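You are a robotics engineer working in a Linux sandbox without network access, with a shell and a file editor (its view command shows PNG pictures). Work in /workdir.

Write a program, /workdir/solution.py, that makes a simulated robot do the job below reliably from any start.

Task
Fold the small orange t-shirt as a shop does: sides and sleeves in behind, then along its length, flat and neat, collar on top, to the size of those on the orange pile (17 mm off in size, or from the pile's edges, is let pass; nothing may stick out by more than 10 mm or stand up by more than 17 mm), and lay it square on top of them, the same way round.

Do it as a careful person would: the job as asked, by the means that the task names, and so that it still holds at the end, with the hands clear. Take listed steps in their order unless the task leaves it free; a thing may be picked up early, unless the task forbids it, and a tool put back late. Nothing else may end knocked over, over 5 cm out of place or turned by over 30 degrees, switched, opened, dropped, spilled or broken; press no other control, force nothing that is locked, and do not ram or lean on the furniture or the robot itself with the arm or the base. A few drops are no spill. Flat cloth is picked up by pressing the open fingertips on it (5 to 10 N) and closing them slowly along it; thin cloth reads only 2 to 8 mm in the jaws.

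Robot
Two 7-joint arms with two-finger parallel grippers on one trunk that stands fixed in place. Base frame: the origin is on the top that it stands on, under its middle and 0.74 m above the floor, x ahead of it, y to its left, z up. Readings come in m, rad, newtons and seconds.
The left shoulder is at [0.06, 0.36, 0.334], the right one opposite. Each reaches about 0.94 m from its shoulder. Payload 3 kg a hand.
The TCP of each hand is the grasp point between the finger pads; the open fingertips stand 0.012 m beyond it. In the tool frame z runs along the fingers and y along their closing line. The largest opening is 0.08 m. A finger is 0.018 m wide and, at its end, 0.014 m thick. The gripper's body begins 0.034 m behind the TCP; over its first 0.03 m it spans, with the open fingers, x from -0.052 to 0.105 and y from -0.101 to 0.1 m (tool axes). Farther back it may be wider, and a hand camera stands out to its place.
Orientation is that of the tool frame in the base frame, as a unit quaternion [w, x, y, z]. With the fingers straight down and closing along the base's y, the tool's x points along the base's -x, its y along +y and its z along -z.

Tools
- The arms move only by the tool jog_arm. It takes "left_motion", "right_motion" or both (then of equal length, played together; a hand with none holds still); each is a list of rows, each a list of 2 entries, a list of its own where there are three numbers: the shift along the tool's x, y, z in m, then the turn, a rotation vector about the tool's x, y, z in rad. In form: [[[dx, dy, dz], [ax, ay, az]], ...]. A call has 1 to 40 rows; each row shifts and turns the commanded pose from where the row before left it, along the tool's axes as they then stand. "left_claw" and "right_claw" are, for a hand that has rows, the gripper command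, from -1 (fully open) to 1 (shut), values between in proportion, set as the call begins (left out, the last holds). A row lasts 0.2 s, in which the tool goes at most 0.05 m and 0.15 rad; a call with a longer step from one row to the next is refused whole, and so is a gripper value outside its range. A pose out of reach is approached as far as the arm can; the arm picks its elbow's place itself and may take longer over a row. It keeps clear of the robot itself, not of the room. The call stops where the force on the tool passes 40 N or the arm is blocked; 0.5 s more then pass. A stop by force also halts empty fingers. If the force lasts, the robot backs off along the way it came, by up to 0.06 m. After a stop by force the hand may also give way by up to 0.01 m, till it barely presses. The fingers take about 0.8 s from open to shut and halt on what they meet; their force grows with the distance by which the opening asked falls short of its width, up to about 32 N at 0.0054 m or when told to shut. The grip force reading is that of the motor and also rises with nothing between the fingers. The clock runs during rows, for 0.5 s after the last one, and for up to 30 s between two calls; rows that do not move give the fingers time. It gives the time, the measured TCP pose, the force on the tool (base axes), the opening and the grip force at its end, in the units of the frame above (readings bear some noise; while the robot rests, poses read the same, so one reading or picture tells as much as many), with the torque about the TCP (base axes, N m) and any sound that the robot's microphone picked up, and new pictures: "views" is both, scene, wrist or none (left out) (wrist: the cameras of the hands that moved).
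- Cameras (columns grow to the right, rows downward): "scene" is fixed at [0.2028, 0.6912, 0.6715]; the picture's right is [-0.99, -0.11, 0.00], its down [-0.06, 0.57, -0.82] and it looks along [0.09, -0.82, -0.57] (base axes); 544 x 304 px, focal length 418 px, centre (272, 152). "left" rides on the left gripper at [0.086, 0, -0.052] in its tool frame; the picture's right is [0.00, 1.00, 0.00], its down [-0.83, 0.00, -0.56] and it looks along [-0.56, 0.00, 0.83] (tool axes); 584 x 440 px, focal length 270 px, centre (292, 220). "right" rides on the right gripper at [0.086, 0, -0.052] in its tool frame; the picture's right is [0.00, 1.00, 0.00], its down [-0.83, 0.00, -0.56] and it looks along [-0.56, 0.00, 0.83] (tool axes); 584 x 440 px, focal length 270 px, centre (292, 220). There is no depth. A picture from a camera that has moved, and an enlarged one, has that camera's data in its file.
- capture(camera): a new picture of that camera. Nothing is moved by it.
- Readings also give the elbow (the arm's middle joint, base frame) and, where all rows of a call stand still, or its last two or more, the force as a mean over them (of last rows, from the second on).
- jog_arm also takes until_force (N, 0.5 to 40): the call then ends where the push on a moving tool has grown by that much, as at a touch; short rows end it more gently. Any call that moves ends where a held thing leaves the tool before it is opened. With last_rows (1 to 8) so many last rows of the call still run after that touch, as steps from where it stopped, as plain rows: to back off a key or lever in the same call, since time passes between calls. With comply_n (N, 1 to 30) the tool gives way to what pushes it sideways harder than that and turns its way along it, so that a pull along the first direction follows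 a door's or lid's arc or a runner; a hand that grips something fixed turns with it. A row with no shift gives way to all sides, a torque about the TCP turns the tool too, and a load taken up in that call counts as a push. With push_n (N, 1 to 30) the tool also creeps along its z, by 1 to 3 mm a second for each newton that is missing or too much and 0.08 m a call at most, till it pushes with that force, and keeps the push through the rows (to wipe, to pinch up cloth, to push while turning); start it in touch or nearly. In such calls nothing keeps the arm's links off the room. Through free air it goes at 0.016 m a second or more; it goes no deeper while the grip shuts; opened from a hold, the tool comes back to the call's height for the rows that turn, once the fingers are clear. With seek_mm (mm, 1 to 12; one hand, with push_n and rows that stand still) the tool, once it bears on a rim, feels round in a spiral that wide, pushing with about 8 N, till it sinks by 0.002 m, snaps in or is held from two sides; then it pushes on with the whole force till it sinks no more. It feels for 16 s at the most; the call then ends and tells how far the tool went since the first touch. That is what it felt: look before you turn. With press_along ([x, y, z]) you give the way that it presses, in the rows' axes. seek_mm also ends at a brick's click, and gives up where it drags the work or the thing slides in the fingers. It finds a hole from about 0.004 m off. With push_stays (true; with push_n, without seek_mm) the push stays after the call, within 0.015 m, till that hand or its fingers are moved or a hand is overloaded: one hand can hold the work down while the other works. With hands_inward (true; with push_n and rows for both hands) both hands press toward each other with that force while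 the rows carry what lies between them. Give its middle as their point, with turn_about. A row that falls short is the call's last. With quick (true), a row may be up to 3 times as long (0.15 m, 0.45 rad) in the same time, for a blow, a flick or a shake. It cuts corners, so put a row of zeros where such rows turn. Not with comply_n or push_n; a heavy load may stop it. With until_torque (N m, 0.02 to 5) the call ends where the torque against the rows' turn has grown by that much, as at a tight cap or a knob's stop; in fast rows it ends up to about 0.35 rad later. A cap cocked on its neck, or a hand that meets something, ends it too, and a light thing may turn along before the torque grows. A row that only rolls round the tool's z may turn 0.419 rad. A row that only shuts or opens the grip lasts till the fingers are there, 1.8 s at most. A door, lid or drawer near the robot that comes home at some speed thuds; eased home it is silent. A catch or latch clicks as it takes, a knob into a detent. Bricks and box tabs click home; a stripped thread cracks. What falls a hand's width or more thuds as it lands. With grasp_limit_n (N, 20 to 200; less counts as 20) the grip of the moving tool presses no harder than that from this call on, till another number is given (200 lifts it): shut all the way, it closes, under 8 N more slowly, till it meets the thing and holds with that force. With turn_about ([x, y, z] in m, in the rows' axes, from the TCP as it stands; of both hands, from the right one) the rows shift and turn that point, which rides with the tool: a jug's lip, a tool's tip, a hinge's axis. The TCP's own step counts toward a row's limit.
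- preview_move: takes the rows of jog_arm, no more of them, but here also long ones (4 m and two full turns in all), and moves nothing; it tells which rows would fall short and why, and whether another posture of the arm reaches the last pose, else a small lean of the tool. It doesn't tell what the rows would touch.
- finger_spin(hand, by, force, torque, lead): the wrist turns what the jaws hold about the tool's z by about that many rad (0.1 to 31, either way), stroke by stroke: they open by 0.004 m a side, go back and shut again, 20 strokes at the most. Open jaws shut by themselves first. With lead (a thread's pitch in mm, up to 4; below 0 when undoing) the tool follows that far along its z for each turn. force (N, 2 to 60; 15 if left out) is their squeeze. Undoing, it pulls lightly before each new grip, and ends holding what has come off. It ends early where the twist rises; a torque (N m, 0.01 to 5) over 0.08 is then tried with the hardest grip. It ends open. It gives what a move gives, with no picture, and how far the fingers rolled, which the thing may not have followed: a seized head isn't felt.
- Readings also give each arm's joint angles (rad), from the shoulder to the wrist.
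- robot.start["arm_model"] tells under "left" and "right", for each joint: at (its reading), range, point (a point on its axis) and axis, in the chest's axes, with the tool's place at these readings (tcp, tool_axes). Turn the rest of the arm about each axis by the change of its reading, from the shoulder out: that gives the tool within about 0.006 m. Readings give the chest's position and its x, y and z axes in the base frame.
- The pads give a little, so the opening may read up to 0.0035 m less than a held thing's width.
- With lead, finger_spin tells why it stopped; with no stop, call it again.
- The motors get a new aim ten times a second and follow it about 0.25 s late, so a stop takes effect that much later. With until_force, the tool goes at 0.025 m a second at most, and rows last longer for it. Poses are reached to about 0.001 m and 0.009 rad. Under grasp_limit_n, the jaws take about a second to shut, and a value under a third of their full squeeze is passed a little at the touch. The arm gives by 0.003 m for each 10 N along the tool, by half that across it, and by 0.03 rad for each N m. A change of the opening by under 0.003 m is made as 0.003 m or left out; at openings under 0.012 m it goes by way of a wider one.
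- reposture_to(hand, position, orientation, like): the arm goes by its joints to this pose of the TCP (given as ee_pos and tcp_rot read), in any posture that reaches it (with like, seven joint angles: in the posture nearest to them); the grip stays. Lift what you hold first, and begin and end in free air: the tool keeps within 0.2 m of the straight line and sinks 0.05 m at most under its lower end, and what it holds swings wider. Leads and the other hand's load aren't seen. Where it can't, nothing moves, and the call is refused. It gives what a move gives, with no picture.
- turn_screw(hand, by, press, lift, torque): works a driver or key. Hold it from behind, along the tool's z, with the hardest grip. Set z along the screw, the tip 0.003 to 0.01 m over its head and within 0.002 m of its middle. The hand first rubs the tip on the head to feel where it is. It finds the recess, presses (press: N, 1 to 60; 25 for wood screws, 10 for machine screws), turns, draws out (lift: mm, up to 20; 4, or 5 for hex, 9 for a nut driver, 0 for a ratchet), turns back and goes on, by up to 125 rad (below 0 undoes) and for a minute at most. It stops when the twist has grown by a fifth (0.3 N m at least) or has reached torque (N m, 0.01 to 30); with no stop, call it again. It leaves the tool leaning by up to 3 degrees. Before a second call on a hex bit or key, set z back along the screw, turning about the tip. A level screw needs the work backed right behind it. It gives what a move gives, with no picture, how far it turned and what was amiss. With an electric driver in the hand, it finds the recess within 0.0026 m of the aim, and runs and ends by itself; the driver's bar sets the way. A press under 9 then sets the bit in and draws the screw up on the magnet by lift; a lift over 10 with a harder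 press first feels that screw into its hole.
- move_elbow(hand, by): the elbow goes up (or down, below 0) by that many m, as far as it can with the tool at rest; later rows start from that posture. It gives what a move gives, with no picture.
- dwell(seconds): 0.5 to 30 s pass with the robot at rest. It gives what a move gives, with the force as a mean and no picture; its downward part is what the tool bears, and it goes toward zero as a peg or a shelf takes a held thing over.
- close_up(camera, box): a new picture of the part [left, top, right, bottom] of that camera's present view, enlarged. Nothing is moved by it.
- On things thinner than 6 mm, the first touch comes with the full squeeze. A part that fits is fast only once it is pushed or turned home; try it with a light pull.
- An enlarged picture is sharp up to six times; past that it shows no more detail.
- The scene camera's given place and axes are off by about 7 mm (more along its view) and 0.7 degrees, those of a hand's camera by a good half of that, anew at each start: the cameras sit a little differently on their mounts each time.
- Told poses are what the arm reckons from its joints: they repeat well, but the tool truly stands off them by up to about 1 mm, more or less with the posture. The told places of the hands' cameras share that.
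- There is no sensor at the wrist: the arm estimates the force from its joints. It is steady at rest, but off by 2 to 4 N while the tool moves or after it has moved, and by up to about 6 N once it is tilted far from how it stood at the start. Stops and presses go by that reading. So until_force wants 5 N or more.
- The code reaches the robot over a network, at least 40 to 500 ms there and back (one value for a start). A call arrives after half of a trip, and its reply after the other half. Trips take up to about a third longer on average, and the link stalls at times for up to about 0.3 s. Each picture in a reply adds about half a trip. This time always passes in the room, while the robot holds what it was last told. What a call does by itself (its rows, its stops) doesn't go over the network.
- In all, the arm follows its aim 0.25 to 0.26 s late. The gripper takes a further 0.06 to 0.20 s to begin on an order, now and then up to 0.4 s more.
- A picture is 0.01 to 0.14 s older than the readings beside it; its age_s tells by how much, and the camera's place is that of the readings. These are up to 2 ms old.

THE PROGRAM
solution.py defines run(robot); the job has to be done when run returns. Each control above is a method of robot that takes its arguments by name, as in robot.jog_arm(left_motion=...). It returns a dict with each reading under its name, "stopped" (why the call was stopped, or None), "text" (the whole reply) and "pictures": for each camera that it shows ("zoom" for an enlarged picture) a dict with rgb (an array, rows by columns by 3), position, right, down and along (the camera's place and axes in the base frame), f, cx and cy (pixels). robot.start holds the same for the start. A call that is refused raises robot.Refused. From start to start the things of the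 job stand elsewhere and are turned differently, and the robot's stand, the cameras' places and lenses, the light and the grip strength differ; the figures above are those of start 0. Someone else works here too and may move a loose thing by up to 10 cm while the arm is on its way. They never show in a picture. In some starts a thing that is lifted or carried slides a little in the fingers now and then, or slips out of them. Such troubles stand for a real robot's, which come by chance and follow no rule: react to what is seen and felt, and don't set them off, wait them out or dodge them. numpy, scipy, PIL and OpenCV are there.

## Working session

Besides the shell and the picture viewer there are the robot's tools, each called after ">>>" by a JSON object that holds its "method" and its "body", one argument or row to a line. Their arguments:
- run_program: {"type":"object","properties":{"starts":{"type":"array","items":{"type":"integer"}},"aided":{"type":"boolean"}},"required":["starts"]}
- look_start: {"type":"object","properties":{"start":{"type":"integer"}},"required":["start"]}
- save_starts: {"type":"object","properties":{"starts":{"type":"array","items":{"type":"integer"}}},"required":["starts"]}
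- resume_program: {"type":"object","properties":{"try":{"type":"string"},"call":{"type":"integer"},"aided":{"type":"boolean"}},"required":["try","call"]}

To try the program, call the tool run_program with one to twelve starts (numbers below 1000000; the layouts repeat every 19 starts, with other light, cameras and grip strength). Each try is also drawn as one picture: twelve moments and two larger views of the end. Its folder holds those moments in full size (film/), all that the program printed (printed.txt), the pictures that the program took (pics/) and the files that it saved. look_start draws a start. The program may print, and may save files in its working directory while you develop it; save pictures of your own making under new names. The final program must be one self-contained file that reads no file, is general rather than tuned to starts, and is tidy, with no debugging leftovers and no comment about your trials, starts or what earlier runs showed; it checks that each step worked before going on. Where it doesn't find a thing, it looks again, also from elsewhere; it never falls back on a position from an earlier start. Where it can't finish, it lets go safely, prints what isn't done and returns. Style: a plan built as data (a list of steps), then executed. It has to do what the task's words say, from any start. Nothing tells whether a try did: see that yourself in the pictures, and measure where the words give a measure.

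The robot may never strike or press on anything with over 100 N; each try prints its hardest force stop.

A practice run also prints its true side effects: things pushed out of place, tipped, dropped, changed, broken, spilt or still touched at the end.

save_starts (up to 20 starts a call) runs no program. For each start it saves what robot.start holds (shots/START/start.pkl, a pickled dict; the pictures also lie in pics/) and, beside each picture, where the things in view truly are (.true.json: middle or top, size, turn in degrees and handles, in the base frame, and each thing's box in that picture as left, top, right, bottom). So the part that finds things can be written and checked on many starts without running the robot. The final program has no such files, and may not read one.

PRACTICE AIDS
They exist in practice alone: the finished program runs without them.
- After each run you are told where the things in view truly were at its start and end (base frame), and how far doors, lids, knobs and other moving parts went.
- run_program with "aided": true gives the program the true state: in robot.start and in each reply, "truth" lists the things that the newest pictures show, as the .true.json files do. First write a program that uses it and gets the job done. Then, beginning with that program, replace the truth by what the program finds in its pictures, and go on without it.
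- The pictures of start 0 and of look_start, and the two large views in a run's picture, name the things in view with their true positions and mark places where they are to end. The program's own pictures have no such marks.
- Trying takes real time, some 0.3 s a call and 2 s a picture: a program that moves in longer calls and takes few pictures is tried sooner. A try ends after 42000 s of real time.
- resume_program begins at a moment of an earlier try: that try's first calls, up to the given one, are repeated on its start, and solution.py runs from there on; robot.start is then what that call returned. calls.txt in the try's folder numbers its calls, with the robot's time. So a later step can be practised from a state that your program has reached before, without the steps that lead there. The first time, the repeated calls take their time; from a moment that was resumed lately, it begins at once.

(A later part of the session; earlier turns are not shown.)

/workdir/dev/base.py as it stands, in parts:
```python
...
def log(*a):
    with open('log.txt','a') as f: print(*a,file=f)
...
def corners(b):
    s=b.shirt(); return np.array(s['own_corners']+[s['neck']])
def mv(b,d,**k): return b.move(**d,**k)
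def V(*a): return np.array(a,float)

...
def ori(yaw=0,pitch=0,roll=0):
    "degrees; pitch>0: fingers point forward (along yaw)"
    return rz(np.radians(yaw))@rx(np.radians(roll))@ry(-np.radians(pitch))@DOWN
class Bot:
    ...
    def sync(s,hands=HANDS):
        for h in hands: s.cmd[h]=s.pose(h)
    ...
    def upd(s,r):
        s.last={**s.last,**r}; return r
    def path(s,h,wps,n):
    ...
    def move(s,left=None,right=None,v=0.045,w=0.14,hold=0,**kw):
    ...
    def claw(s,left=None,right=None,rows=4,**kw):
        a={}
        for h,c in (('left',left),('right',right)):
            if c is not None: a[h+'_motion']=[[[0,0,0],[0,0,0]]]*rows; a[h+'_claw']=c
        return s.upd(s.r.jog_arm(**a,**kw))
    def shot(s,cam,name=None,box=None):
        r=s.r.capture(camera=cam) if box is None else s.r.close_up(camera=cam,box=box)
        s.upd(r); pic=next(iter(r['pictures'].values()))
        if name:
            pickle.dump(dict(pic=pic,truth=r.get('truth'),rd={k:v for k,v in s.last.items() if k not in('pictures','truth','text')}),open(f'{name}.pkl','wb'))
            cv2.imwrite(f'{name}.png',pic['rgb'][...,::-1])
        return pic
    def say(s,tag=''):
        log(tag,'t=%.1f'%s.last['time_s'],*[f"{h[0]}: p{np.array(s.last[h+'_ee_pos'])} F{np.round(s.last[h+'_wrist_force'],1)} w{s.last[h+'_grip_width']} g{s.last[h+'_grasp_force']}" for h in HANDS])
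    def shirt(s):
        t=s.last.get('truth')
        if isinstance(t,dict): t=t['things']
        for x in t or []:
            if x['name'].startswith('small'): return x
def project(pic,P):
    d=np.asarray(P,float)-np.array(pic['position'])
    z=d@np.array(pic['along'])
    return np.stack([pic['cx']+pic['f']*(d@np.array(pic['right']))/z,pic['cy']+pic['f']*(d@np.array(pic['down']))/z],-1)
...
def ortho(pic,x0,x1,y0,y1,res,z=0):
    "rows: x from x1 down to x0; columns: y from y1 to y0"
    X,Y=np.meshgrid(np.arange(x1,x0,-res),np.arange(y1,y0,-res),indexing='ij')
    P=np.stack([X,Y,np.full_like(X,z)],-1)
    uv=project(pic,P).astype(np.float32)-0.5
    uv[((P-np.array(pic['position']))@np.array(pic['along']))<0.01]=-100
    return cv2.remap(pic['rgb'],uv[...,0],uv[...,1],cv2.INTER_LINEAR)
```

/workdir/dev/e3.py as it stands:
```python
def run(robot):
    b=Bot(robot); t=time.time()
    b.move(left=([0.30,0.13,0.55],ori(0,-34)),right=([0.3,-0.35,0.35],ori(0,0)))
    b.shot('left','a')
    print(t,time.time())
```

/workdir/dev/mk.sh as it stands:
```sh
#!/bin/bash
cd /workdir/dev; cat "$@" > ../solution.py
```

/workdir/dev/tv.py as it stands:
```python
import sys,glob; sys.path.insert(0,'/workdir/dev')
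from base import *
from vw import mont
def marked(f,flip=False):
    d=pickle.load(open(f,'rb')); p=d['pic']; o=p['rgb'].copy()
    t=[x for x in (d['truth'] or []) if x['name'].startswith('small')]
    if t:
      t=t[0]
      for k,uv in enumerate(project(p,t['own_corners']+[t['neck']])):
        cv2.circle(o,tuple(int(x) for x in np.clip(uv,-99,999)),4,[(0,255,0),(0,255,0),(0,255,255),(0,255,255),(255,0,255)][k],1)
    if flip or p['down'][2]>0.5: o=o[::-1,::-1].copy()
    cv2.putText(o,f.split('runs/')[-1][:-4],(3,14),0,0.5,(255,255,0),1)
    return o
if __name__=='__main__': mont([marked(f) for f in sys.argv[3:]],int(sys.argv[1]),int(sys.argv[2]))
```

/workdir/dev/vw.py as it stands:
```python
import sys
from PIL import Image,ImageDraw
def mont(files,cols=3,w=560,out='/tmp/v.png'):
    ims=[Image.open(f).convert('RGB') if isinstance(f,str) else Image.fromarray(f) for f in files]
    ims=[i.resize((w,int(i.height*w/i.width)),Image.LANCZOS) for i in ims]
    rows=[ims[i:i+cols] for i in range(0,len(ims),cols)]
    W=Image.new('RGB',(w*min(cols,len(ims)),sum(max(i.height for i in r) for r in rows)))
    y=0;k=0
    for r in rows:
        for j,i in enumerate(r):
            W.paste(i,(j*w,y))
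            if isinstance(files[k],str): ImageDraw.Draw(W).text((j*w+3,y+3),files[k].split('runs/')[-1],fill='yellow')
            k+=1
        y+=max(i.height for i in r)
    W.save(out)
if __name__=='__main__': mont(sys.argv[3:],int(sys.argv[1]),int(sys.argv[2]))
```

View /tmp/v.png

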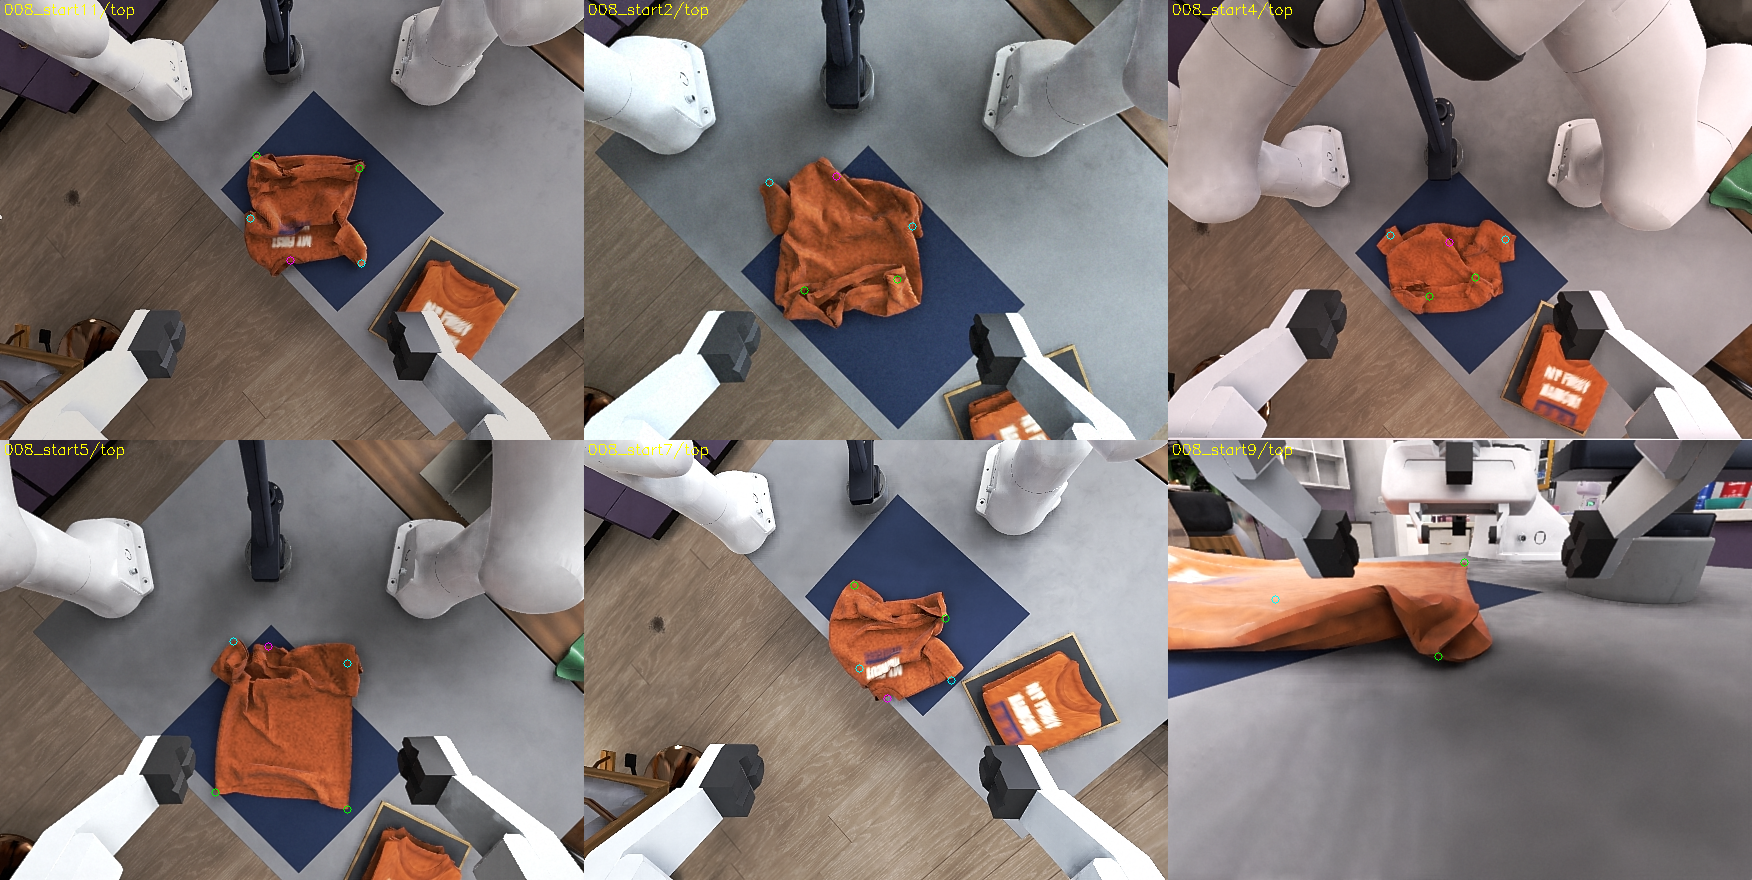

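```bash
cd /workdir/dev; python3 tv.py 4 450 ../runs/008_start{5,9}/{st,st1,st2,st3}.pkl ../runs/008_start{2,5,9,11}/h1a.pkl ../runs/008_start{2,5,9,11}/h1c.pkl; for s in 2 7 11 4; do grep -E "L |off|stopped" ../runs/008_start$s/log.txt | cut -c1-100|head -4; done
```

```text
L 0.27725738944165224
  off left [-0.0319  0.0002  0.0784] 0.004
  off right [-0.03    0.      0.0697] 0.002
  stopped: stopped in row 11 (left hand): the arm was blocked (arm near the other arm); the commande
L 0.28628169693502936
  off left [ 0.1676 -0.0003  0.1449] 0.149
  off right [ 0.1507 -0.0006  0.1325] 0.142
  off left [0.1695 0.0654 0.1634] 0.143
L 0.2950930700643443
  off left [ 0.1526 -0.0006  0.1414] 0.148
  off right [ 0.1422 -0.0003  0.1313] 0.139
  off left [0.1531 0.0639 0.1601] 0.144
L 0.2733369166431787
  off left [-0.028  -0.0005  0.0817] 0.004
  off right [-0.028  -0.0012  0.0823] 0.003
  off left [-0.0991  0.0001  0.1694] 0.09
```

View /tmp/v.png

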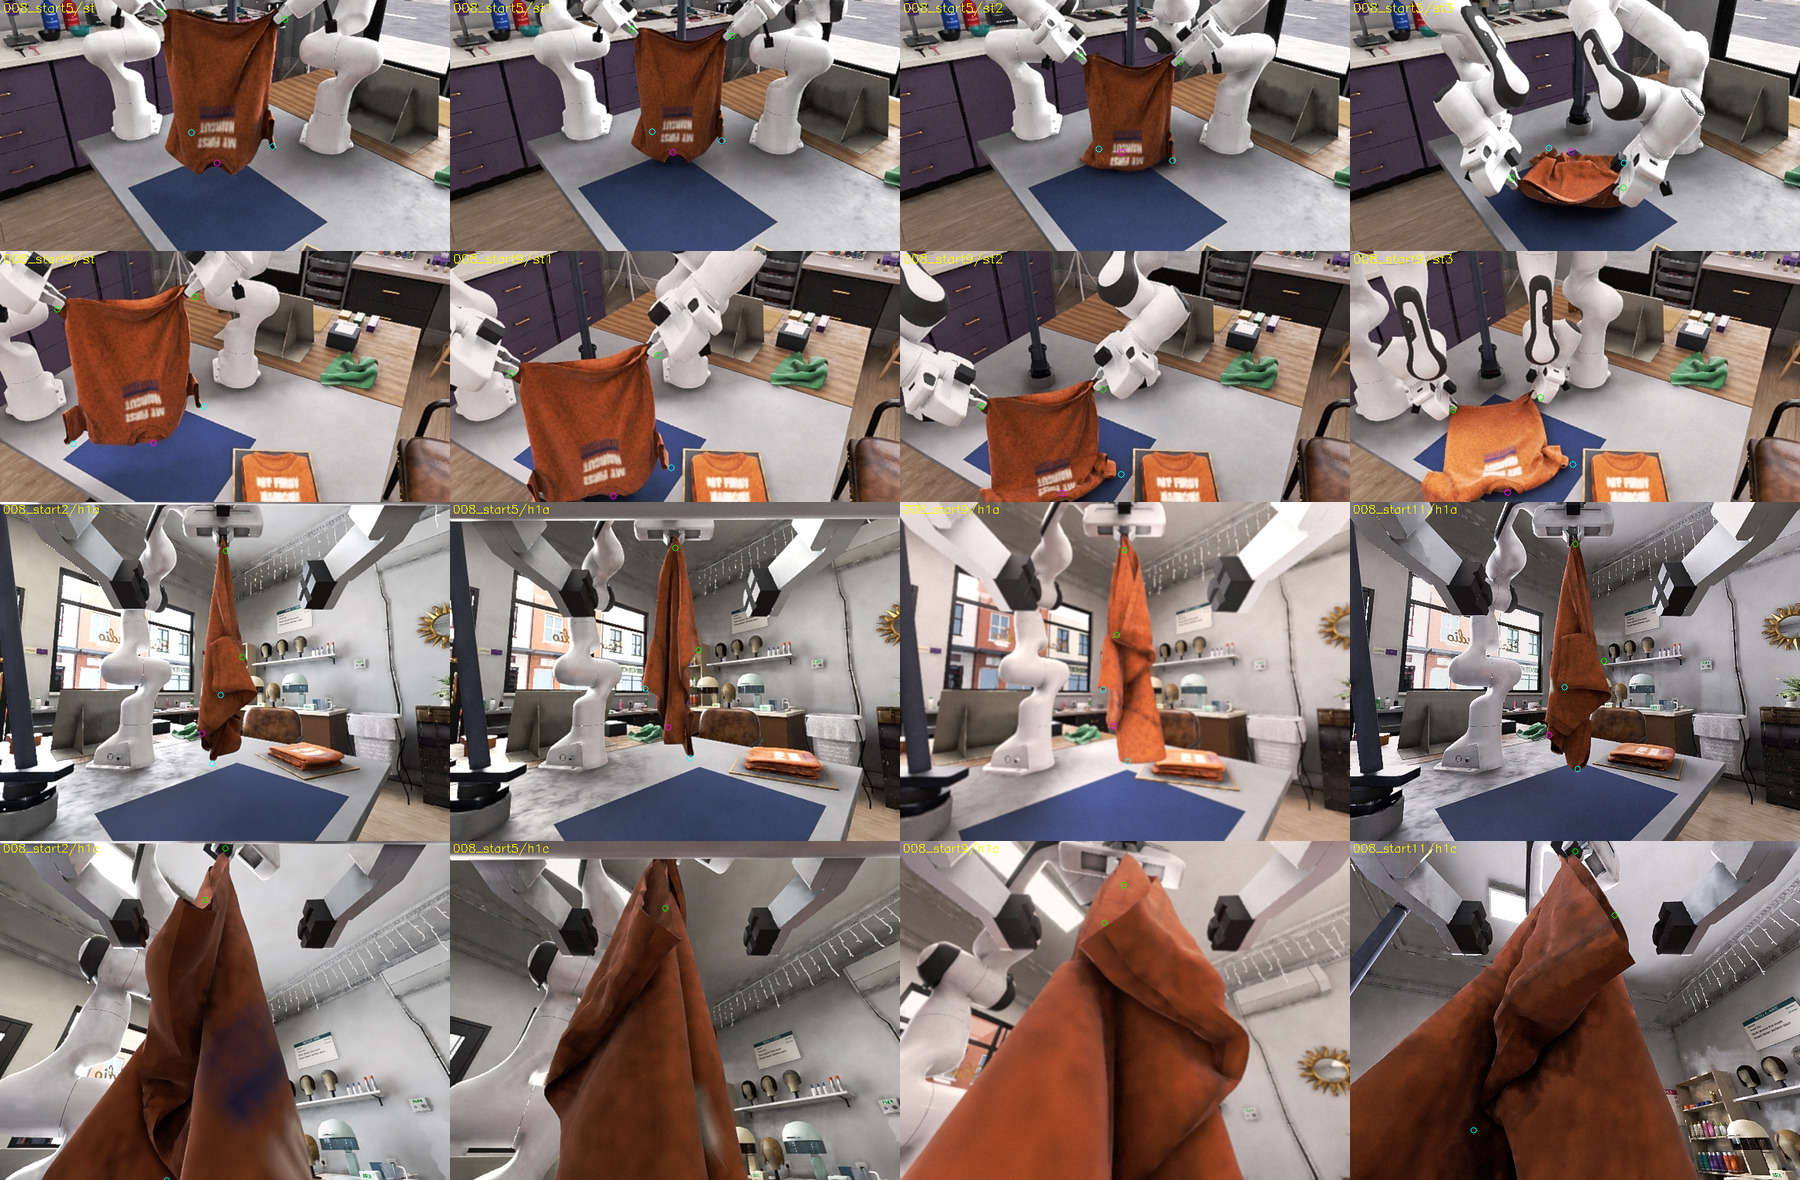

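```bash
cd /workdir/dev; cat >> base.py <<'E'
def rows_to(p,R,wps):
    rows=[]
    for q,Q in wps:
        q=np.array(q,float); rows.append([(R.T@(q-p)).tolist(),Rot.from_matrix(R.T@Q).as_rotvec().tolist()]); p,R=q,Q
    return rows
E
cat > e7.py <<'E'
def run(robot):
    b=Bot(robot); t=time.time()
    b.move(left=([0.35,0.2,0.25],ori(-30,0)),right=([0.35,-0.45,0.35],ori(0,0)))
    p,R=b.cmd['left']
    for q,Q in [([0.15,0.2,0.02],ori(-30,0)),([0.08,0.05,0.1],ori(-60,0)),([0.2,0.14,0.28],ori(-90,45)),([0.3,0,0.1],ori(-30,0)),([0.35,-0.3,0.3],ori(-30,0))]:
        r=robot.preview_move(left_motion=rows_to(p,R,[(q,Q)]))
        log(q,r['text'][:500],[k for k in r if k not in robot.start])
    log(time.time()-t)
    r=b.move(left=([0.2,0.14,0.28],ori(-90,45))); log(r['text'][:300],r['text'][-400:])
    r=b.move(left=([0.2,0.14,0.1],ori(-90,45))); log(r['text'][:600],r['text'][-400:])
    b.shot('scene','s')
E
./mk.sh base.py e7.py
```

```text
(no output)
```

>>> {"method": "run_program", "body": {
  "starts": [5]
}}

```text
start 5: the program ran to its end; ended at 9 s after 9 calls; force stops 0; side effects: none; picture: runs/009_start5/film.png
truly, at the start (base frame, m): small orange t-shirt middle [0.418, 0.038, 0.022], its own corners (two of the hem, then the upper outer ends) [[0.462, 0.005, 0.003], [0.411, 0.039, 0.002], [0.456, 0.097, 0.001], [0.337, -0.055, 0.002]], the middle of its top edge [0.365, 0.062, 0.002], 22% lying open; folded orange t-shirt middle [0.731, 0.302, 0.037], turned 65.0 degrees; folded orange t-shirt middle [0.719, 0.302, 0.016], turned 63.0 degrees; shirt board middle [0.725, 0.3, 0.003], turned 64.0 degrees
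truly, at the end (base frame, m): small orange t-shirt middle [0.418, 0.038, 0.022], its own corners (two of the hem, then the upper outer ends) [[0.462, 0.005, 0.003], [0.411, 0.039, 0.002], [0.456, 0.097, 0.001], [0.337, -0.055, 0.002]], the middle of its top edge [0.365, 0.062, 0.002], 22% lying open
```

```bash
cd /workdir; cat runs/009*/log.txt
```

```text
[0.15, 0.2, 0.02] left hand would fall short: row 1 (row 1: joint 2, 4 at its end (1 is at the shoulder); short by 0.17 m and 0.0 rad; no clear posture reaches the last pose from here; it does with the tool turned by [0.14, 0.227, 0.0] rad about the base axes) ['left hand would fall short']
[0.08, 0.05, 0.1] left hand would fall short: row 1 (row 1: the arm would meet the robot's body; short by 0.021 m and 0.035 rad; no clear posture reaches the last pose from here; it does with the tool turned by [-0.122, 0.227, 0.0] rad about the base axes) ['left hand would fall short']
[0.2, 0.14, 0.28] left hand would fall short: row 1 (row 1: joint 2, 4 at its end (1 is at the shoulder); short by 0.084 m and 0.663 rad; another posture of the arm reaches the last pose) ['left hand would fall short']
[0.3, 0, 0.1] every row is in reach ['every row is in reach']
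[0.35, -0.3, 0.3] left hand would fall short: row 1 (row 1: the arm would meet the other arm; short by 0.007 m and 0.0 rad; no clear posture reaches the last pose from here; it does with the tool turned by [-0.227, 0.14, 0.0] rad about the base axes) ['left hand would fall short']
5.222068786621094
  off left [ 0.0767  0.029  -0.0139] 0.641
time_s: 6.9
left_ee_pos: [0.2767, 0.169, 0.2661]
left_tcp_rot: [0.141, 0.484, 0.852, -0.141]
left_wrist_force: [0.2, 1.7, -1.0]
left_torque: [-0.14, -0.1, -0.18]
left_grip_width: 0.0799
left_grasp_force: 0.0
left_joint angles: [-0.459, -1.726, 0.979, 3.032, 1.407, 1.806, -1.304]
left_elbow: [-0.196, 0]
right_wrist_force: [2.1, -0.1, 0.8]
right_torque: [0.06, 0.24, -0.09]
right_grip_width: 0.0799
right_grasp_force: 0.1
right_joint angles: [-0.087, -0.826, -0.183, 2.73, -0.143, 1.23, -0.164]
right_elbow: [-0.118, -0.36, 0.608]
left joints allow a turn about the tool's z of: [2.269, -3.316]
chest position: [-0.0001, -0.0001, 0.3342]
chest axes: [[1.0, 0.0, 0.0], [0.0, 1.0, 0.0], [0.0, 0.0, 1.0]]
  off left [0.0766 0.029  0.164 ] 0.645
time_s: 8.0
left_ee_pos: [0.2766, 0.169, 0.264]
left_tcp_rot: [0.14, 0.482, 0.853, -0.141]
left_wrist_force: [0.2, 1.1, -0.6]
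left_torque: [-0.17, -0.08, -0.08]
left_grip_width: 0.0799
left_grasp_force: 0.0
left_joint angles: [-0.457, -1.724, 0.986, 3.033, 1.412, 1.803, -1.302]
left_elbow: [-0.196, 0.1569, 0.331]
left hand out of reach, approached as far as the arm can: row 1 (row 1: joint 2, 4 at its end (1 is at the shoulder); short by 0.043 m and 0.0 rad)
right_ee_pos: [0.3511, -0.4497, 0.3503]
right_tcp_rot: [0.001, 0.0, 1.0, 0.0]
right_wrist_force: [2.0, -0.3, 0.6]
right_torque: [0.07, 0.  0.0]
right_wrist_force: [2.0, -0.3, 0.6]
right_torque: [0.07, 0.23, -0.09]
right_grip_width: 0.0799
right_grasp_force: 0.1
right_joint angles: [-0.087, -0.826, -0.185, 2.73, -0.143, 1.23, -0.164]
right_elbow: [-0.118, -0.36, 0.608]
left joints allow a turn about the tool's z of: [2.269, -3.316]
chest position: [-0.0001, -0.0, 0.3342]
chest axes: [[1.0, 0.0, 0.0], [0.0, 1.0, 0.0], [0.0, 0.0, 1.0]]
```

```bash
cd /workdir/dev; ./mk.sh base.py e3.py
```

```text
(no output)
```

>>> {"method": "run_program", "body": {
  "starts": [13,14,15,16,17,18],
  "aided": true
}}

```text
start 13: the program ran to its end; ended at 3 s after 2 calls; force stops 0; side effects: none; picture: runs/010_start13/film.png
truly, at the start (base frame, m): small orange t-shirt middle [0.351, 0.061, 0.022], its own corners (two of the hem, then the upper outer ends) [[0.399, 0.032, 0.003], [0.344, 0.061, 0.002], [0.384, 0.123, 0.001], [0.28, -0.04, 0.002]], the middle of its top edge [0.296, 0.079, 0.002], 22% lying open; folded orange t-shirt middle [0.572, 0.166, 0.037], turned 45.0 degrees; folded orange t-shirt middle [0.563, 0.171, 0.016], turned 42.0 degrees; shirt board middle [0.565, 0.166, 0.003], turned 43.0 degrees
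truly, at the end (base frame, m): small orange t-shirt middle [0.351, 0.061, 0.022], its own corners (two of the hem, then the upper outer ends) [[0.399, 0.032, 0.003], [0.344, 0.061, 0.002], [0.384, 0.123, 0.001], [0.28, -0.04, 0.002]], the middle of its top edge [0.296, 0.079, 0.002], 22% lying open
1798802308.0895042 1798802311.873459

start 14: the program ran to its end; ended at 3 s after 2 calls; force stops 0; side effects: none; picture: runs/010_start14/film.png
truly, at the start (base frame, m): small orange t-shirt middle [0.248, 0.156, 0.022], its own corners (two of the hem, then the upper outer ends) [[0.298, 0.132, 0.003], [0.241, 0.155, 0.002], [0.275, 0.22, 0.001], [0.187, 0.049, 0.002]], the middle of its top edge [0.192, 0.169, 0.002], 22% lying open; folded orange t-shirt middle [0.51, 0.29, 0.037], turned 60.0 degrees; folded orange t-shirt middle [0.494, 0.288, 0.016], turned 58.0 degrees; shirt board middle [0.503, 0.289, 0.003], turned 59.0 degrees
truly, at the end (base frame, m): small orange t-shirt middle [0.248, 0.156, 0.022], its own corners (two of the hem, then the upper outer ends) [[0.298, 0.132, 0.003], [0.241, 0.155, 0.002], [0.275, 0.22, 0.001], [0.187, 0.049, 0.002]], the middle of its top edge [0.192, 0.169, 0.002], 22% lying open
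1798802307.0653913 1798802311.6149561

start 15: the program ran to its end; ended at 4 s after 2 calls; force stops 0; side effects: none; picture: runs/010_start15/film.png
truly, at the start (base frame, m): small orange t-shirt middle [0.289, 0.151, 0.022], its own corners (two of the hem, then the upper outer ends) [[0.342, 0.134, 0.003], [0.282, 0.149, 0.002], [0.307, 0.219, 0.001], [0.244, 0.036, 0.002]], the middle of its top edge [0.232, 0.156, 0.002], 22% lying open; folded orange t-shirt middle [0.561, 0.423, 0.037], turned 66.0 degrees; folded orange t-shirt middle [0.549, 0.423, 0.016], turned 63.0 degrees; shirt board middle [0.554, 0.421, 0.003], turned 65.0 degrees
truly, at the end (base frame, m): small orange t-shirt middle [0.289, 0.151, 0.022], its own corners (two of the hem, then the upper outer ends) [[0.342, 0.134, 0.003], [0.282, 0.149, 0.002], [0.307, 0.219, 0.001], [0.244, 0.036, 0.002]], the middle of its top edge [0.232, 0.156, 0.002], 22% lying open
1798802306.8625567 1798802312.0186079

start 16: the program ran to its end; ended at 3 s after 2 calls; force stops 0; side effects: none; picture: runs/010_start16/film.png
truly, at the start (base frame, m): small orange t-shirt middle [0.389, 0.03, 0.022], its own corners (two of the hem, then the upper outer ends) [[0.445, 0.028, 0.003], [0.383, 0.026, 0.002], [0.387, 0.1, 0.001], [0.378, -0.093, 0.002]], the middle of its top edge [0.332, 0.019, 0.002], 22% lying open; folded orange t-shirt middle [0.645, 0.24, 0.037], turned 45.0 degrees; folded orange t-shirt middle [0.635, 0.245, 0.016], turned 43.0 degrees; shirt board middle [0.638, 0.24, 0.003], turned 44.0 degrees
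truly, at the end (base frame, m): small orange t-shirt middle [0.389, 0.03, 0.022], its own corners (two of the hem, then the upper outer ends) [[0.445, 0.028, 0.003], [0.383, 0.026, 0.002], [0.387, 0.1, 0.001], [0.378, -0.093, 0.002]], the middle of its top edge [0.332, 0.019, 0.002], 22% lying open
1798802307.9782298 1798802312.2480633

start 17: the program ran to its end; ended at 3 s after 2 calls; force stops 0; side effects: none; picture: runs/010_start17/film.png
truly, at the start (base frame, m): small orange t-shirt middle [0.276, 0.008, 0.022], its own corners (two of the hem, then the upper outer ends) [[0.331, -0.005, 0.003], [0.27, 0.006, 0.002], [0.288, 0.077, 0.001], [0.241, -0.11, 0.002]], the middle of its top edge [0.219, 0.008, 0.002], 22% lying open; folded orange t-shirt middle [0.623, 0.245, 0.037], turned 28.0 degrees; folded orange t-shirt middle [0.616, 0.251, 0.016], turned 25.0 degrees; shirt board middle [0.617, 0.247, 0.003], turned 27.0 degrees
truly, at the end (base frame, m): small orange t-shirt middle [0.276, 0.008, 0.022], its own corners (two of the hem, then the upper outer ends) [[0.331, -0.005, 0.003], [0.27, 0.006, 0.002], [0.288, 0.077, 0.001], [0.241, -0.11, 0.002]], the middle of its top edge [0.219, 0.008, 0.002], 22% lying open
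1798802306.8704207 1798802310.9254253

start 18: the program ran to its end; ended at 3 s after 2 calls; force stops 0; side effects: none; picture: runs/010_start18/film.png
truly, at the start (base frame, m): small orange t-shirt middle [0.213, -0.051, 0.022], its own corners (two of the hem, then the upper outer ends) [[0.262, -0.078, 0.003], [0.206, -0.051, 0.002], [0.243, 0.012, 0.001], [0.147, -0.155, 0.002]], the middle of its top edge [0.157, -0.035, 0.002], 22% lying open; folded orange t-shirt middle [0.422, 0.192, 0.037], turned 57.0 degrees; shirt board middle [0.415, 0.191, 0.003], turned 56.0 degrees
truly, at the end (base frame, m): small orange t-shirt middle [0.213, -0.051, 0.022], its own corners (two of the hem, then the upper outer ends) [[0.262, -0.078, 0.003], [0.206, -0.051, 0.002], [0.243, 0.012, 0.001], [0.147, -0.155, 0.002]], the middle of its top edge [0.157, -0.035, 0.002], 22% lying open
1798802307.0976272 1798802311.4074244
```

```bash
cd /workdir/dev; cat > /tmp/o.py <<'E'
import sys,glob; sys.path.insert(0,'/workdir/dev')
from base import *
from vw import mont
ims=[]
for s in [13,14,15,16,17,18]:
    p=pickle.load(open(f'/workdir/runs/010_start{s}/a.pkl','rb'))['pic']
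    res=0.002
    o=ortho(p,-0.1,0.8,-0.45,0.7,res).copy()
    for x in np.arange(0,0.8,0.1):
        r=int((0.8-x)/res); cv2.line(o,(0,r),(2000,r),(0,255,0),1); cv2.putText(o,'%.1f'%x,(0,r),0,0.4,(0,255,255))
    for y in np.arange(-0.4,0.7,0.1):
        r=int((0.7-y)/res); cv2.line(o,(r,0),(r,2000),(0,255,0),1); cv2.putText(o,'%.1f'%y,(r,15),0,0.4,(0,255,255))
    cv2.putText(o,str(s),(5,40),0,0.8,(255,255,0),2)
    ims.append(o)
mont(ims,3,575)
E
python3 /tmp/o.py
```

```text
(no output)
```

View /tmp/v.png

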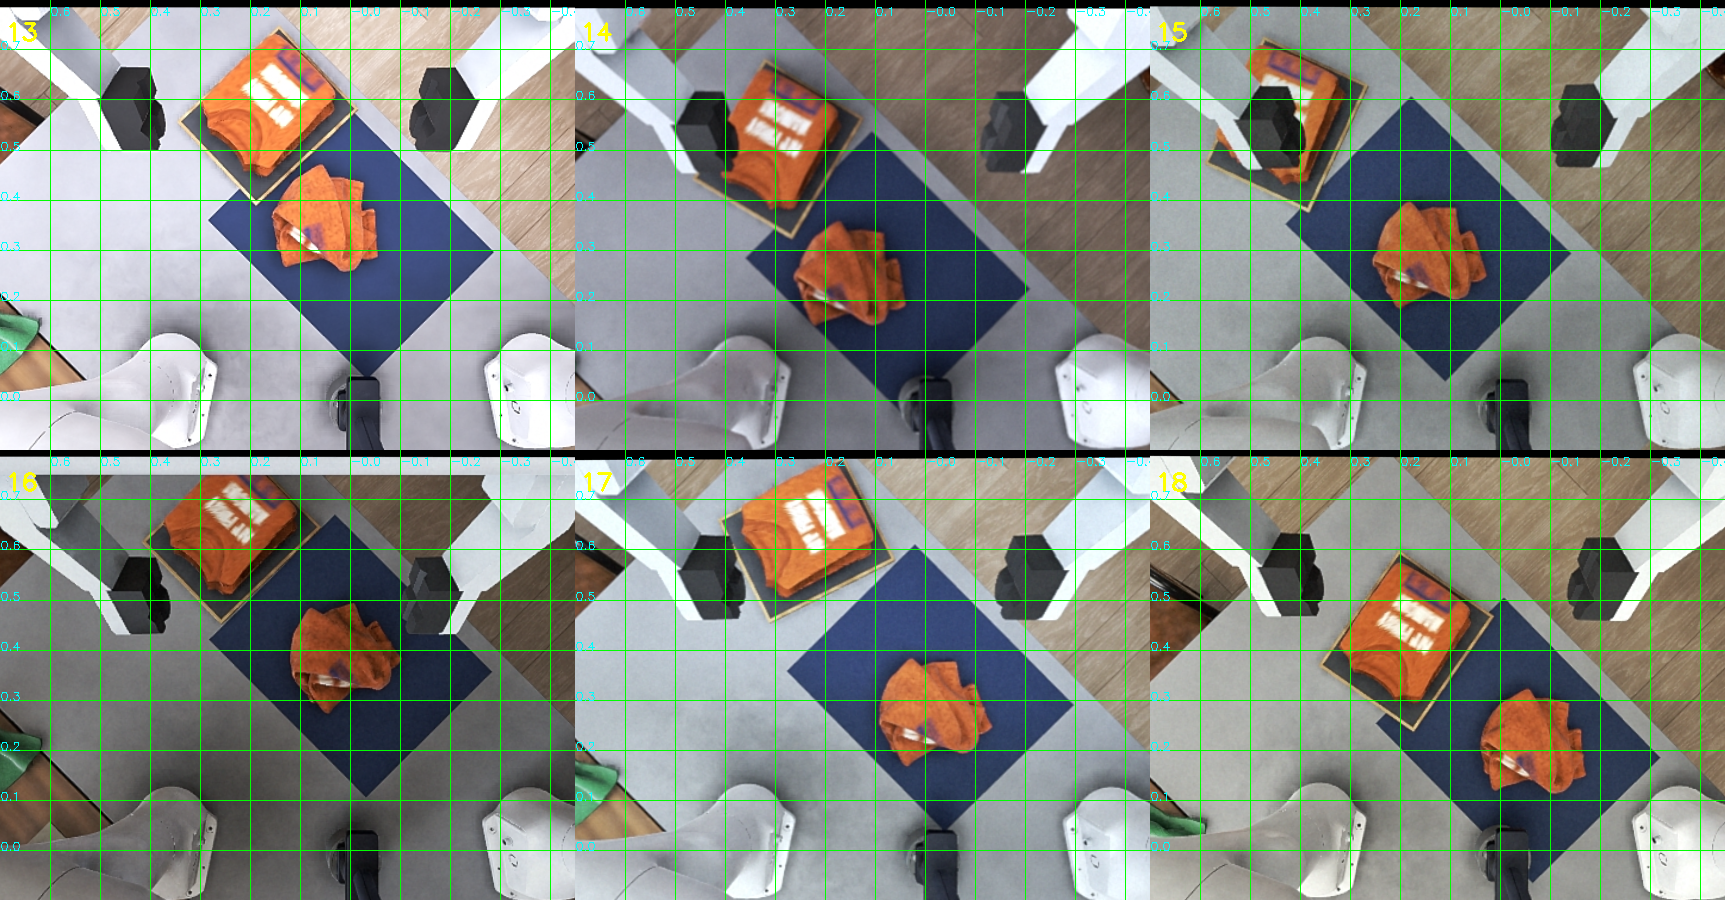

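```bash
cd /workdir/dev; cat >> base.py <<'E'
def topzoom(b,h,c,half,name,z=0.005):
    p=b.shot(h); P=np.array([[c[0]+i*half,c[1]+j*half,z] for i in(-1,1) for j in(-1,1)]); uv=project(p,P)
    lo=np.maximum(uv.min(0),0); hi=np.minimum(uv.max(0),[584,440])
    return b.shot(h,name,[int(lo[0]),int(lo[1]),int(hi[0]),int(hi[1])])
E
cat > ov.py <<'E'
import sys,glob; sys.path.insert(0,'/workdir/dev')
from base import *
from vw import mont
def grid(f,c,half,px=700,z=0.005):
    d=pickle.load(open(f,'rb')); p=d['pic']; res=2*half/px
    x1,y1=c[0]+half,c[1]+half
    o=ortho(p,c[0]-half,x1,c[1]-half,y1,res,z).copy(); g=o.copy()
    for x in np.arange(-0.5,1,0.05):
        r=int(round((x1-x)/res)); cv2.line(g,(0,r),(2000,r),(0,255,0),1)
        r2=int(round((y1-x)/res)); cv2.line(g,(r2,0),(r2,2000),(0,255,0),1)
    o=cv2.addWeighted(o,0.8,g,0.2,0)
    for x in np.arange(-0.5,1,0.05):
        cv2.putText(o,'%.2f'%x,(0,int((x1-x)/res)),0,0.4,(0,255,255)); cv2.putText(o,'%.2f'%x,(int((y1-x)/res),12),0,0.4,(0,255,255))
    t=[x for x in (d.get('truth') or []) if x['name'].startswith('small')]
    if t:
      t=t[0]
      for k,q in enumerate(t['own_corners']+[t['neck']]):
        cv2.circle(o,(int((y1-q[1])/res),int((x1-q[0])/res)),4,[(0,255,0),(0,255,0),(0,255,255),(0,255,255),(255,0,255)][k],1)
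    cv2.putText(o,f.split('runs/')[-1][:-4],(30,px-8),0,0.5,(255,255,0),1)
    return o
if __name__=='__main__':
    a=sys.argv; px=int(a[2])
    mont([grid(f,(float(a[3]),float(a[4])),float(a[5]),px) for f in a[6:]],int(a[1]),px)
E
cat > e8.py <<'E'
def run(robot):
    b=Bot(robot); t=time.time()
    b.move(left=([0.33,0.04,0.42],ori(0,-34)),right=([0.35,-0.38,0.3],ori(45,0)),left_claw=-1,right_claw=-1)
    topzoom(b,'left',[0.36,0.03],0.27,'top'); log(b.shirt()); log(t,time.time())
E
./mk.sh base.py e8.py
```

```text
(no output)
```

>>> {"method": "resume_program", "body": {
  "try": "008_start5",
  "call": 32,
  "aided": true
}}

```text
start 5: the program ran to its end; ended at 65 s after 3 calls; force stops 0; side effects: none; picture: runs/011_start5/film.png
truly, at the start (base frame, m): small orange t-shirt middle [0.418, 0.038, 0.022], its own corners (two of the hem, then the upper outer ends) [[0.462, 0.005, 0.003], [0.411, 0.039, 0.002], [0.456, 0.097, 0.001], [0.337, -0.055, 0.002]], the middle of its top edge [0.365, 0.062, 0.002], 22% lying open; folded orange t-shirt middle [0.731, 0.302, 0.037], turned 65.0 degrees; folded orange t-shirt middle [0.719, 0.302, 0.016], turned 63.0 degrees; shirt board middle [0.725, 0.3, 0.003], turned 64.0 degrees
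truly, at the end (base frame, m): small orange t-shirt middle [0.339, 0.035, 0.01], its own corners (two of the hem, then the upper outer ends) [[0.567, 0.18, 0.006], [0.524, -0.12, 0.012], [0.184, -0.079, 0.005], [0.233, 0.181, 0.001]], the middle of its top edge [0.194, 0.0, 0.004], 71% lying open
```

>>> {"method": "resume_program", "body": {
  "try": "007_start2",
  "call": 3,
  "aided": true
}}

```text
start 2: the program ran to its end; ended at 13 s after 3 calls; force stops 0; side effects: none; picture: runs/012_start2/film.png
truly, at the start (base frame, m): small orange t-shirt middle [0.333, 0.108, 0.022], its own corners (two of the hem, then the upper outer ends) [[0.388, 0.105, 0.003], [0.326, 0.104, 0.002], [0.332, 0.178, 0.001], [0.319, -0.015, 0.001]], the middle of its top edge [0.276, 0.097, 0.002], 22% lying open; folded orange t-shirt middle [0.67, 0.362, 0.037], turned 23.0 degrees; folded orange t-shirt middle [0.661, 0.365, 0.016], turned 20.0 degrees; shirt board middle [0.664, 0.365, 0.003], turned 22.0 degrees
truly, at the end (base frame, m): small orange t-shirt middle [0.335, 0.101, 0.02], its own corners (two of the hem, then the upper outer ends) [[0.388, 0.102, 0.002], [0.326, 0.102, 0.001], [0.332, 0.179, 0.001], [0.322, -0.024, 0.001]], the middle of its top edge [0.276, 0.094, 0.002], 22% lying open
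```

```bash
cd /workdir/dev; tail -n1 ../runs/01[12]*/log.txt; cat ../runs/011*/calls.txt | tail -4; python3 ov.py 1 900 0.37 0.03 0.25 ../runs/011*/top.pkl
```

```text
==> ../runs/011_start5/log.txt <==
1798802979.1823611 1798802983.037646

==> ../runs/012_start2/log.txt <==
1798803135.9571714 1798803196.3222108
32 61.8 s capture
33 63.5 s jog_arm
34 63.8 s capture
35 64.4 s close_up
```

View /tmp/v.png

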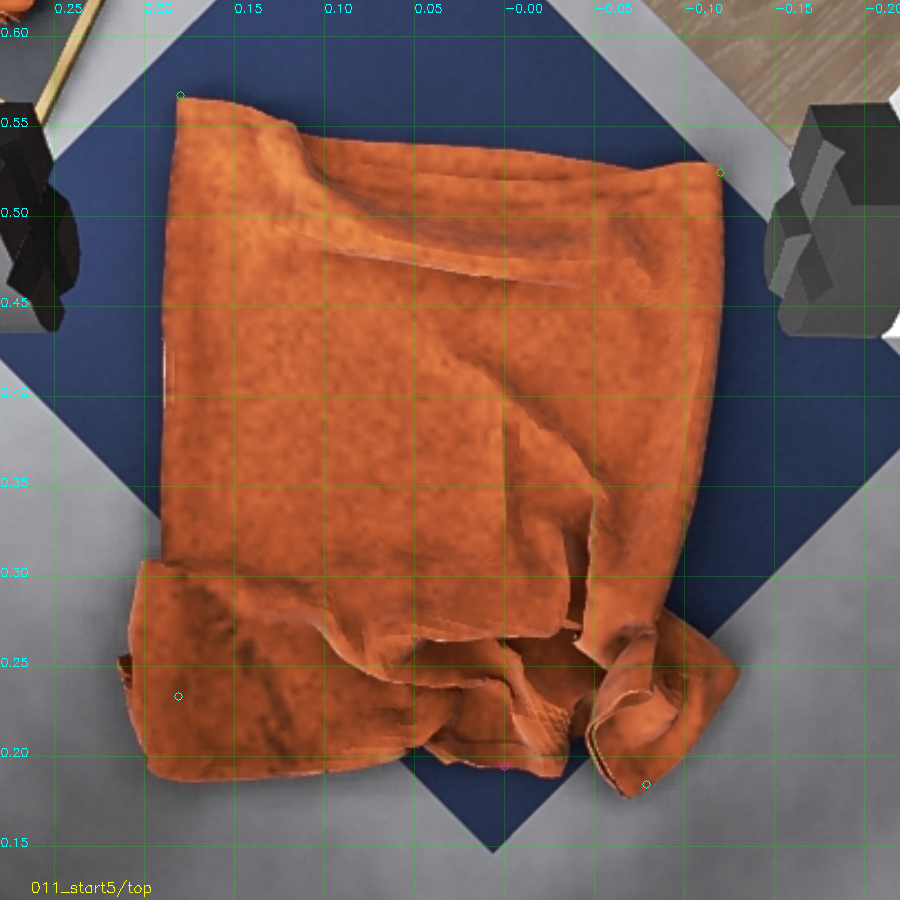

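```bash
cd /workdir/dev; cat >> base.py <<'E'
def ST(s,t,z=0): return V((s-t)/2**.5,(s+t)/2**.5,z)
def clawv(w): return float(np.clip(1-w/0.04,-1,1))
def pinch(b,G,w=0.04,zt=0.017,push=6,pre=0.05,rows=3):
    "G: hand -> (xyz of the surface, R)"
    kw={h+'_claw':clawv(w) for h in G}
    mv(b,{h:[(V(*p)-R[:,2]*pre-V(0,0,-0.0),R),(V(*p)+[0,0,zt],R)] for h,(p,R) in G.items()},v=[0.045,0.02],**kw); b.say('  at')
    a={h+'_motion':[[[0,0,0],[0,0,0]]]*2 for h in G}
    b.upd(b.r.jog_arm(**a,push_n=push)); b.say('  pushed')
    b.claw(**{h:1 for h in G},rows=rows,push_n=push); b.say('  shut'); b.sync(G)
E
cat > e9.py <<'E'
def run(robot):
    b=Bot(robot); t=time.time()
    b.move(left=([0.5,0.0,0.15],ori(0,0)),right=([0.25,-0.15,0.15],ori(45,0)))
    pinch(b,{'left':([0.508,-0.108,0],ori(0,0)),'right':([0.195,-0.068,0.003],ori(45,0))})
    b.shot('left','pl'); b.shot('right','pr'); log(corners(b))
    def both(t,h,dh=0.08,L=0.275): return {'left':(ST(0.52,t,h),ori(0,0)),'right':(ST(0.52-L,t,h+dh),ori(45,0))}
    b.move(left=(b.cmd['left'][0]+[0,0,0.15],None),right=(b.cmd['right'][0]+[0.03,0,0.2],None))
    mv(b,both(-0.02,0.42),hold=2); b.say('hang'); b.shot('scene','hang'); log(corners(b))
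    mv(b,both(-0.04,0.375),v=0.03)
    mv(b,both(-0.22,0.22),v=0.03); b.shot('scene','l1'); log(corners(b))
    d=both(-0.43,0.02); d['right']=(ST(0.52-0.275,-0.50,0.02),None)
    d0=both(-0.41,0.04)
    mv(b,{h:[d0[h],d[h]] for h in d},v=0.03); b.shot('scene','l2'); log(corners(b)); b.say('laid')
    b.claw(left=0.3,right=0.3,rows=1)
    b.move(left=[(b.cmd['left'][0]+[0,0,0.08],None),(ST(0.38,-0.25,0.4),ori(0,-34))],right=[(b.cmd['right'][0]+[0,0,0.08],None),([0.35,-0.42,0.25],ori(45,0))])
    b.claw(left=-1,rows=1)
    topzoom(b,'left',ST(0.35,-0.27),0.3,'top'); log(b.shirt()); log(time.time()-t)
E
./mk.sh base.py e9.py
```

```text
(no output)
```

>>> {"method": "resume_program", "body": {
  "try": "008_start5",
  "call": 32,
  "aided": true
}}

```text
start 5: the program ran to its end; ended at 97 s after 19 calls; force stops 0; side effects: none; picture: runs/013_start5/film.png
truly, at the start (base frame, m): small orange t-shirt middle [0.418, 0.038, 0.022], its own corners (two of the hem, then the upper outer ends) [[0.462, 0.005, 0.003], [0.411, 0.039, 0.002], [0.456, 0.097, 0.001], [0.337, -0.055, 0.002]], the middle of its top edge [0.365, 0.062, 0.002], 22% lying open; folded orange t-shirt middle [0.731, 0.302, 0.037], turned 65.0 degrees; folded orange t-shirt middle [0.719, 0.302, 0.016], turned 63.0 degrees; shirt board middle [0.725, 0.3, 0.003], turned 64.0 degrees
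truly, at the end (base frame, m): small orange t-shirt middle [0.487, 0.226, 0.015], its own corners (two of the hem, then the upper outer ends) [[0.576, 0.308, 0.008], [0.687, 0.052, 0.011], [0.445, 0.226, 0.001], [0.368, 0.346, 0.001]], the middle of its top edge [0.375, 0.268, 0.002], 43% lying open
```

```bash
cd /workdir/dev; R=$(ls -d ../runs/* | tail -1); cat $R/log.txt | cut -c1-220; python3 - <<E
import sys; sys.path.insert(0,'.')
from tv import *; from ov import grid
R='$R/'
mont([marked(R+n+'.pkl') for n in ['pl','pr','hang','l1','l2']]+[grid(R+'top.pkl',(0.43,0.05),0.3,600)],3,600)
E
```

```text
  off right [-0.0005 -0.0004  0.0176] 0.003
  at t=68.1 l: p[ 0.5077 -0.1105  0.0175] F[ 1.   0.4 -0.1] w0.0396 g0.1 r: p[ 0.1945 -0.0684  0.0376] F[ 0.4  0.9 -0.2] w0.04 g0.0
  pushed t=69.3 l: p[ 0.5083 -0.1104  0.0147] F[-1.1  1.   6.2] w0.0396 g0.0 r: p[ 0.1942 -0.0688  0.0338] F[0.2 0.7 0.1] w0.04 g0.0
  shut t=71.4 l: p[ 0.5082 -0.1106  0.0151] F[0.3 1.5 5.5] w0.003 g31.3 r: p[ 0.1944 -0.0689  0.0287] F[0.3 0.4 0.6] w0.0 g24.3
[[ 0.576  0.168  0.01 ]
 [ 0.522 -0.111  0.013]
 [ 0.184 -0.078  0.005]
 [ 0.239  0.184  0.001]
 [ 0.193  0.001  0.004]]
  off left [ 0.0003  0.0008 -0.0032] 0.002
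  off left [ 0.0009  0.0001 -0.0035] 0.004
hang t=79.0 l: p[0.3827 0.3537 0.4165] F[ 0.1 -2.  -0.1] w0.003 g31.0 r: p[0.1876 0.1584 0.5007] F[ 0.4  0.2 -1.8] w0.0 g24.0
[[0.39  0.4   0.125]
 [0.397 0.353 0.415]
 [0.366 0.331 0.083]
 [0.319 0.36  0.001]
 [0.347 0.299 0.004]]
  off left [ 0.0002  0.0009 -0.003 ] 0.004
  off left [ 0.0007  0.0001 -0.0031] 0.003
[[0.534 0.344 0.003]
 [0.538 0.212 0.215]
 [0.372 0.283 0.001]
 [0.319 0.36  0.001]
 [0.356 0.293 0.002]]
  off left [-0.0007  0.0013 -0.0034] 0.003
[[0.576 0.308 0.008]
 [0.685 0.065 0.015]
 [0.445 0.225 0.001]
 [0.368 0.346 0.001]
 [0.376 0.268 0.002]]
laid t=87.9 l: p[0.6711 0.0649 0.0166] F[0.  0.3 0. ] w0.003 g31.0 r: p[ 0.5259 -0.1795  0.0188] F[1.1 1.6 0.2] w0.0 g24.7
  off left [ 0.0009  0.0009 -0.0034] 0.006
{'name': 'small orange t-shirt', 'centre': [0.487, 0.226, 0.015], 'corners': [[0.687, 0.052, 0.011], [0.688, 0.112, 0.005], [0.333, 0.365, 0.015], [0.311, 0.23, 0.001]], 'top_z': 0.05, 'own_corners': [[0.576, 0.308, 0.00
464.74006247520447
```

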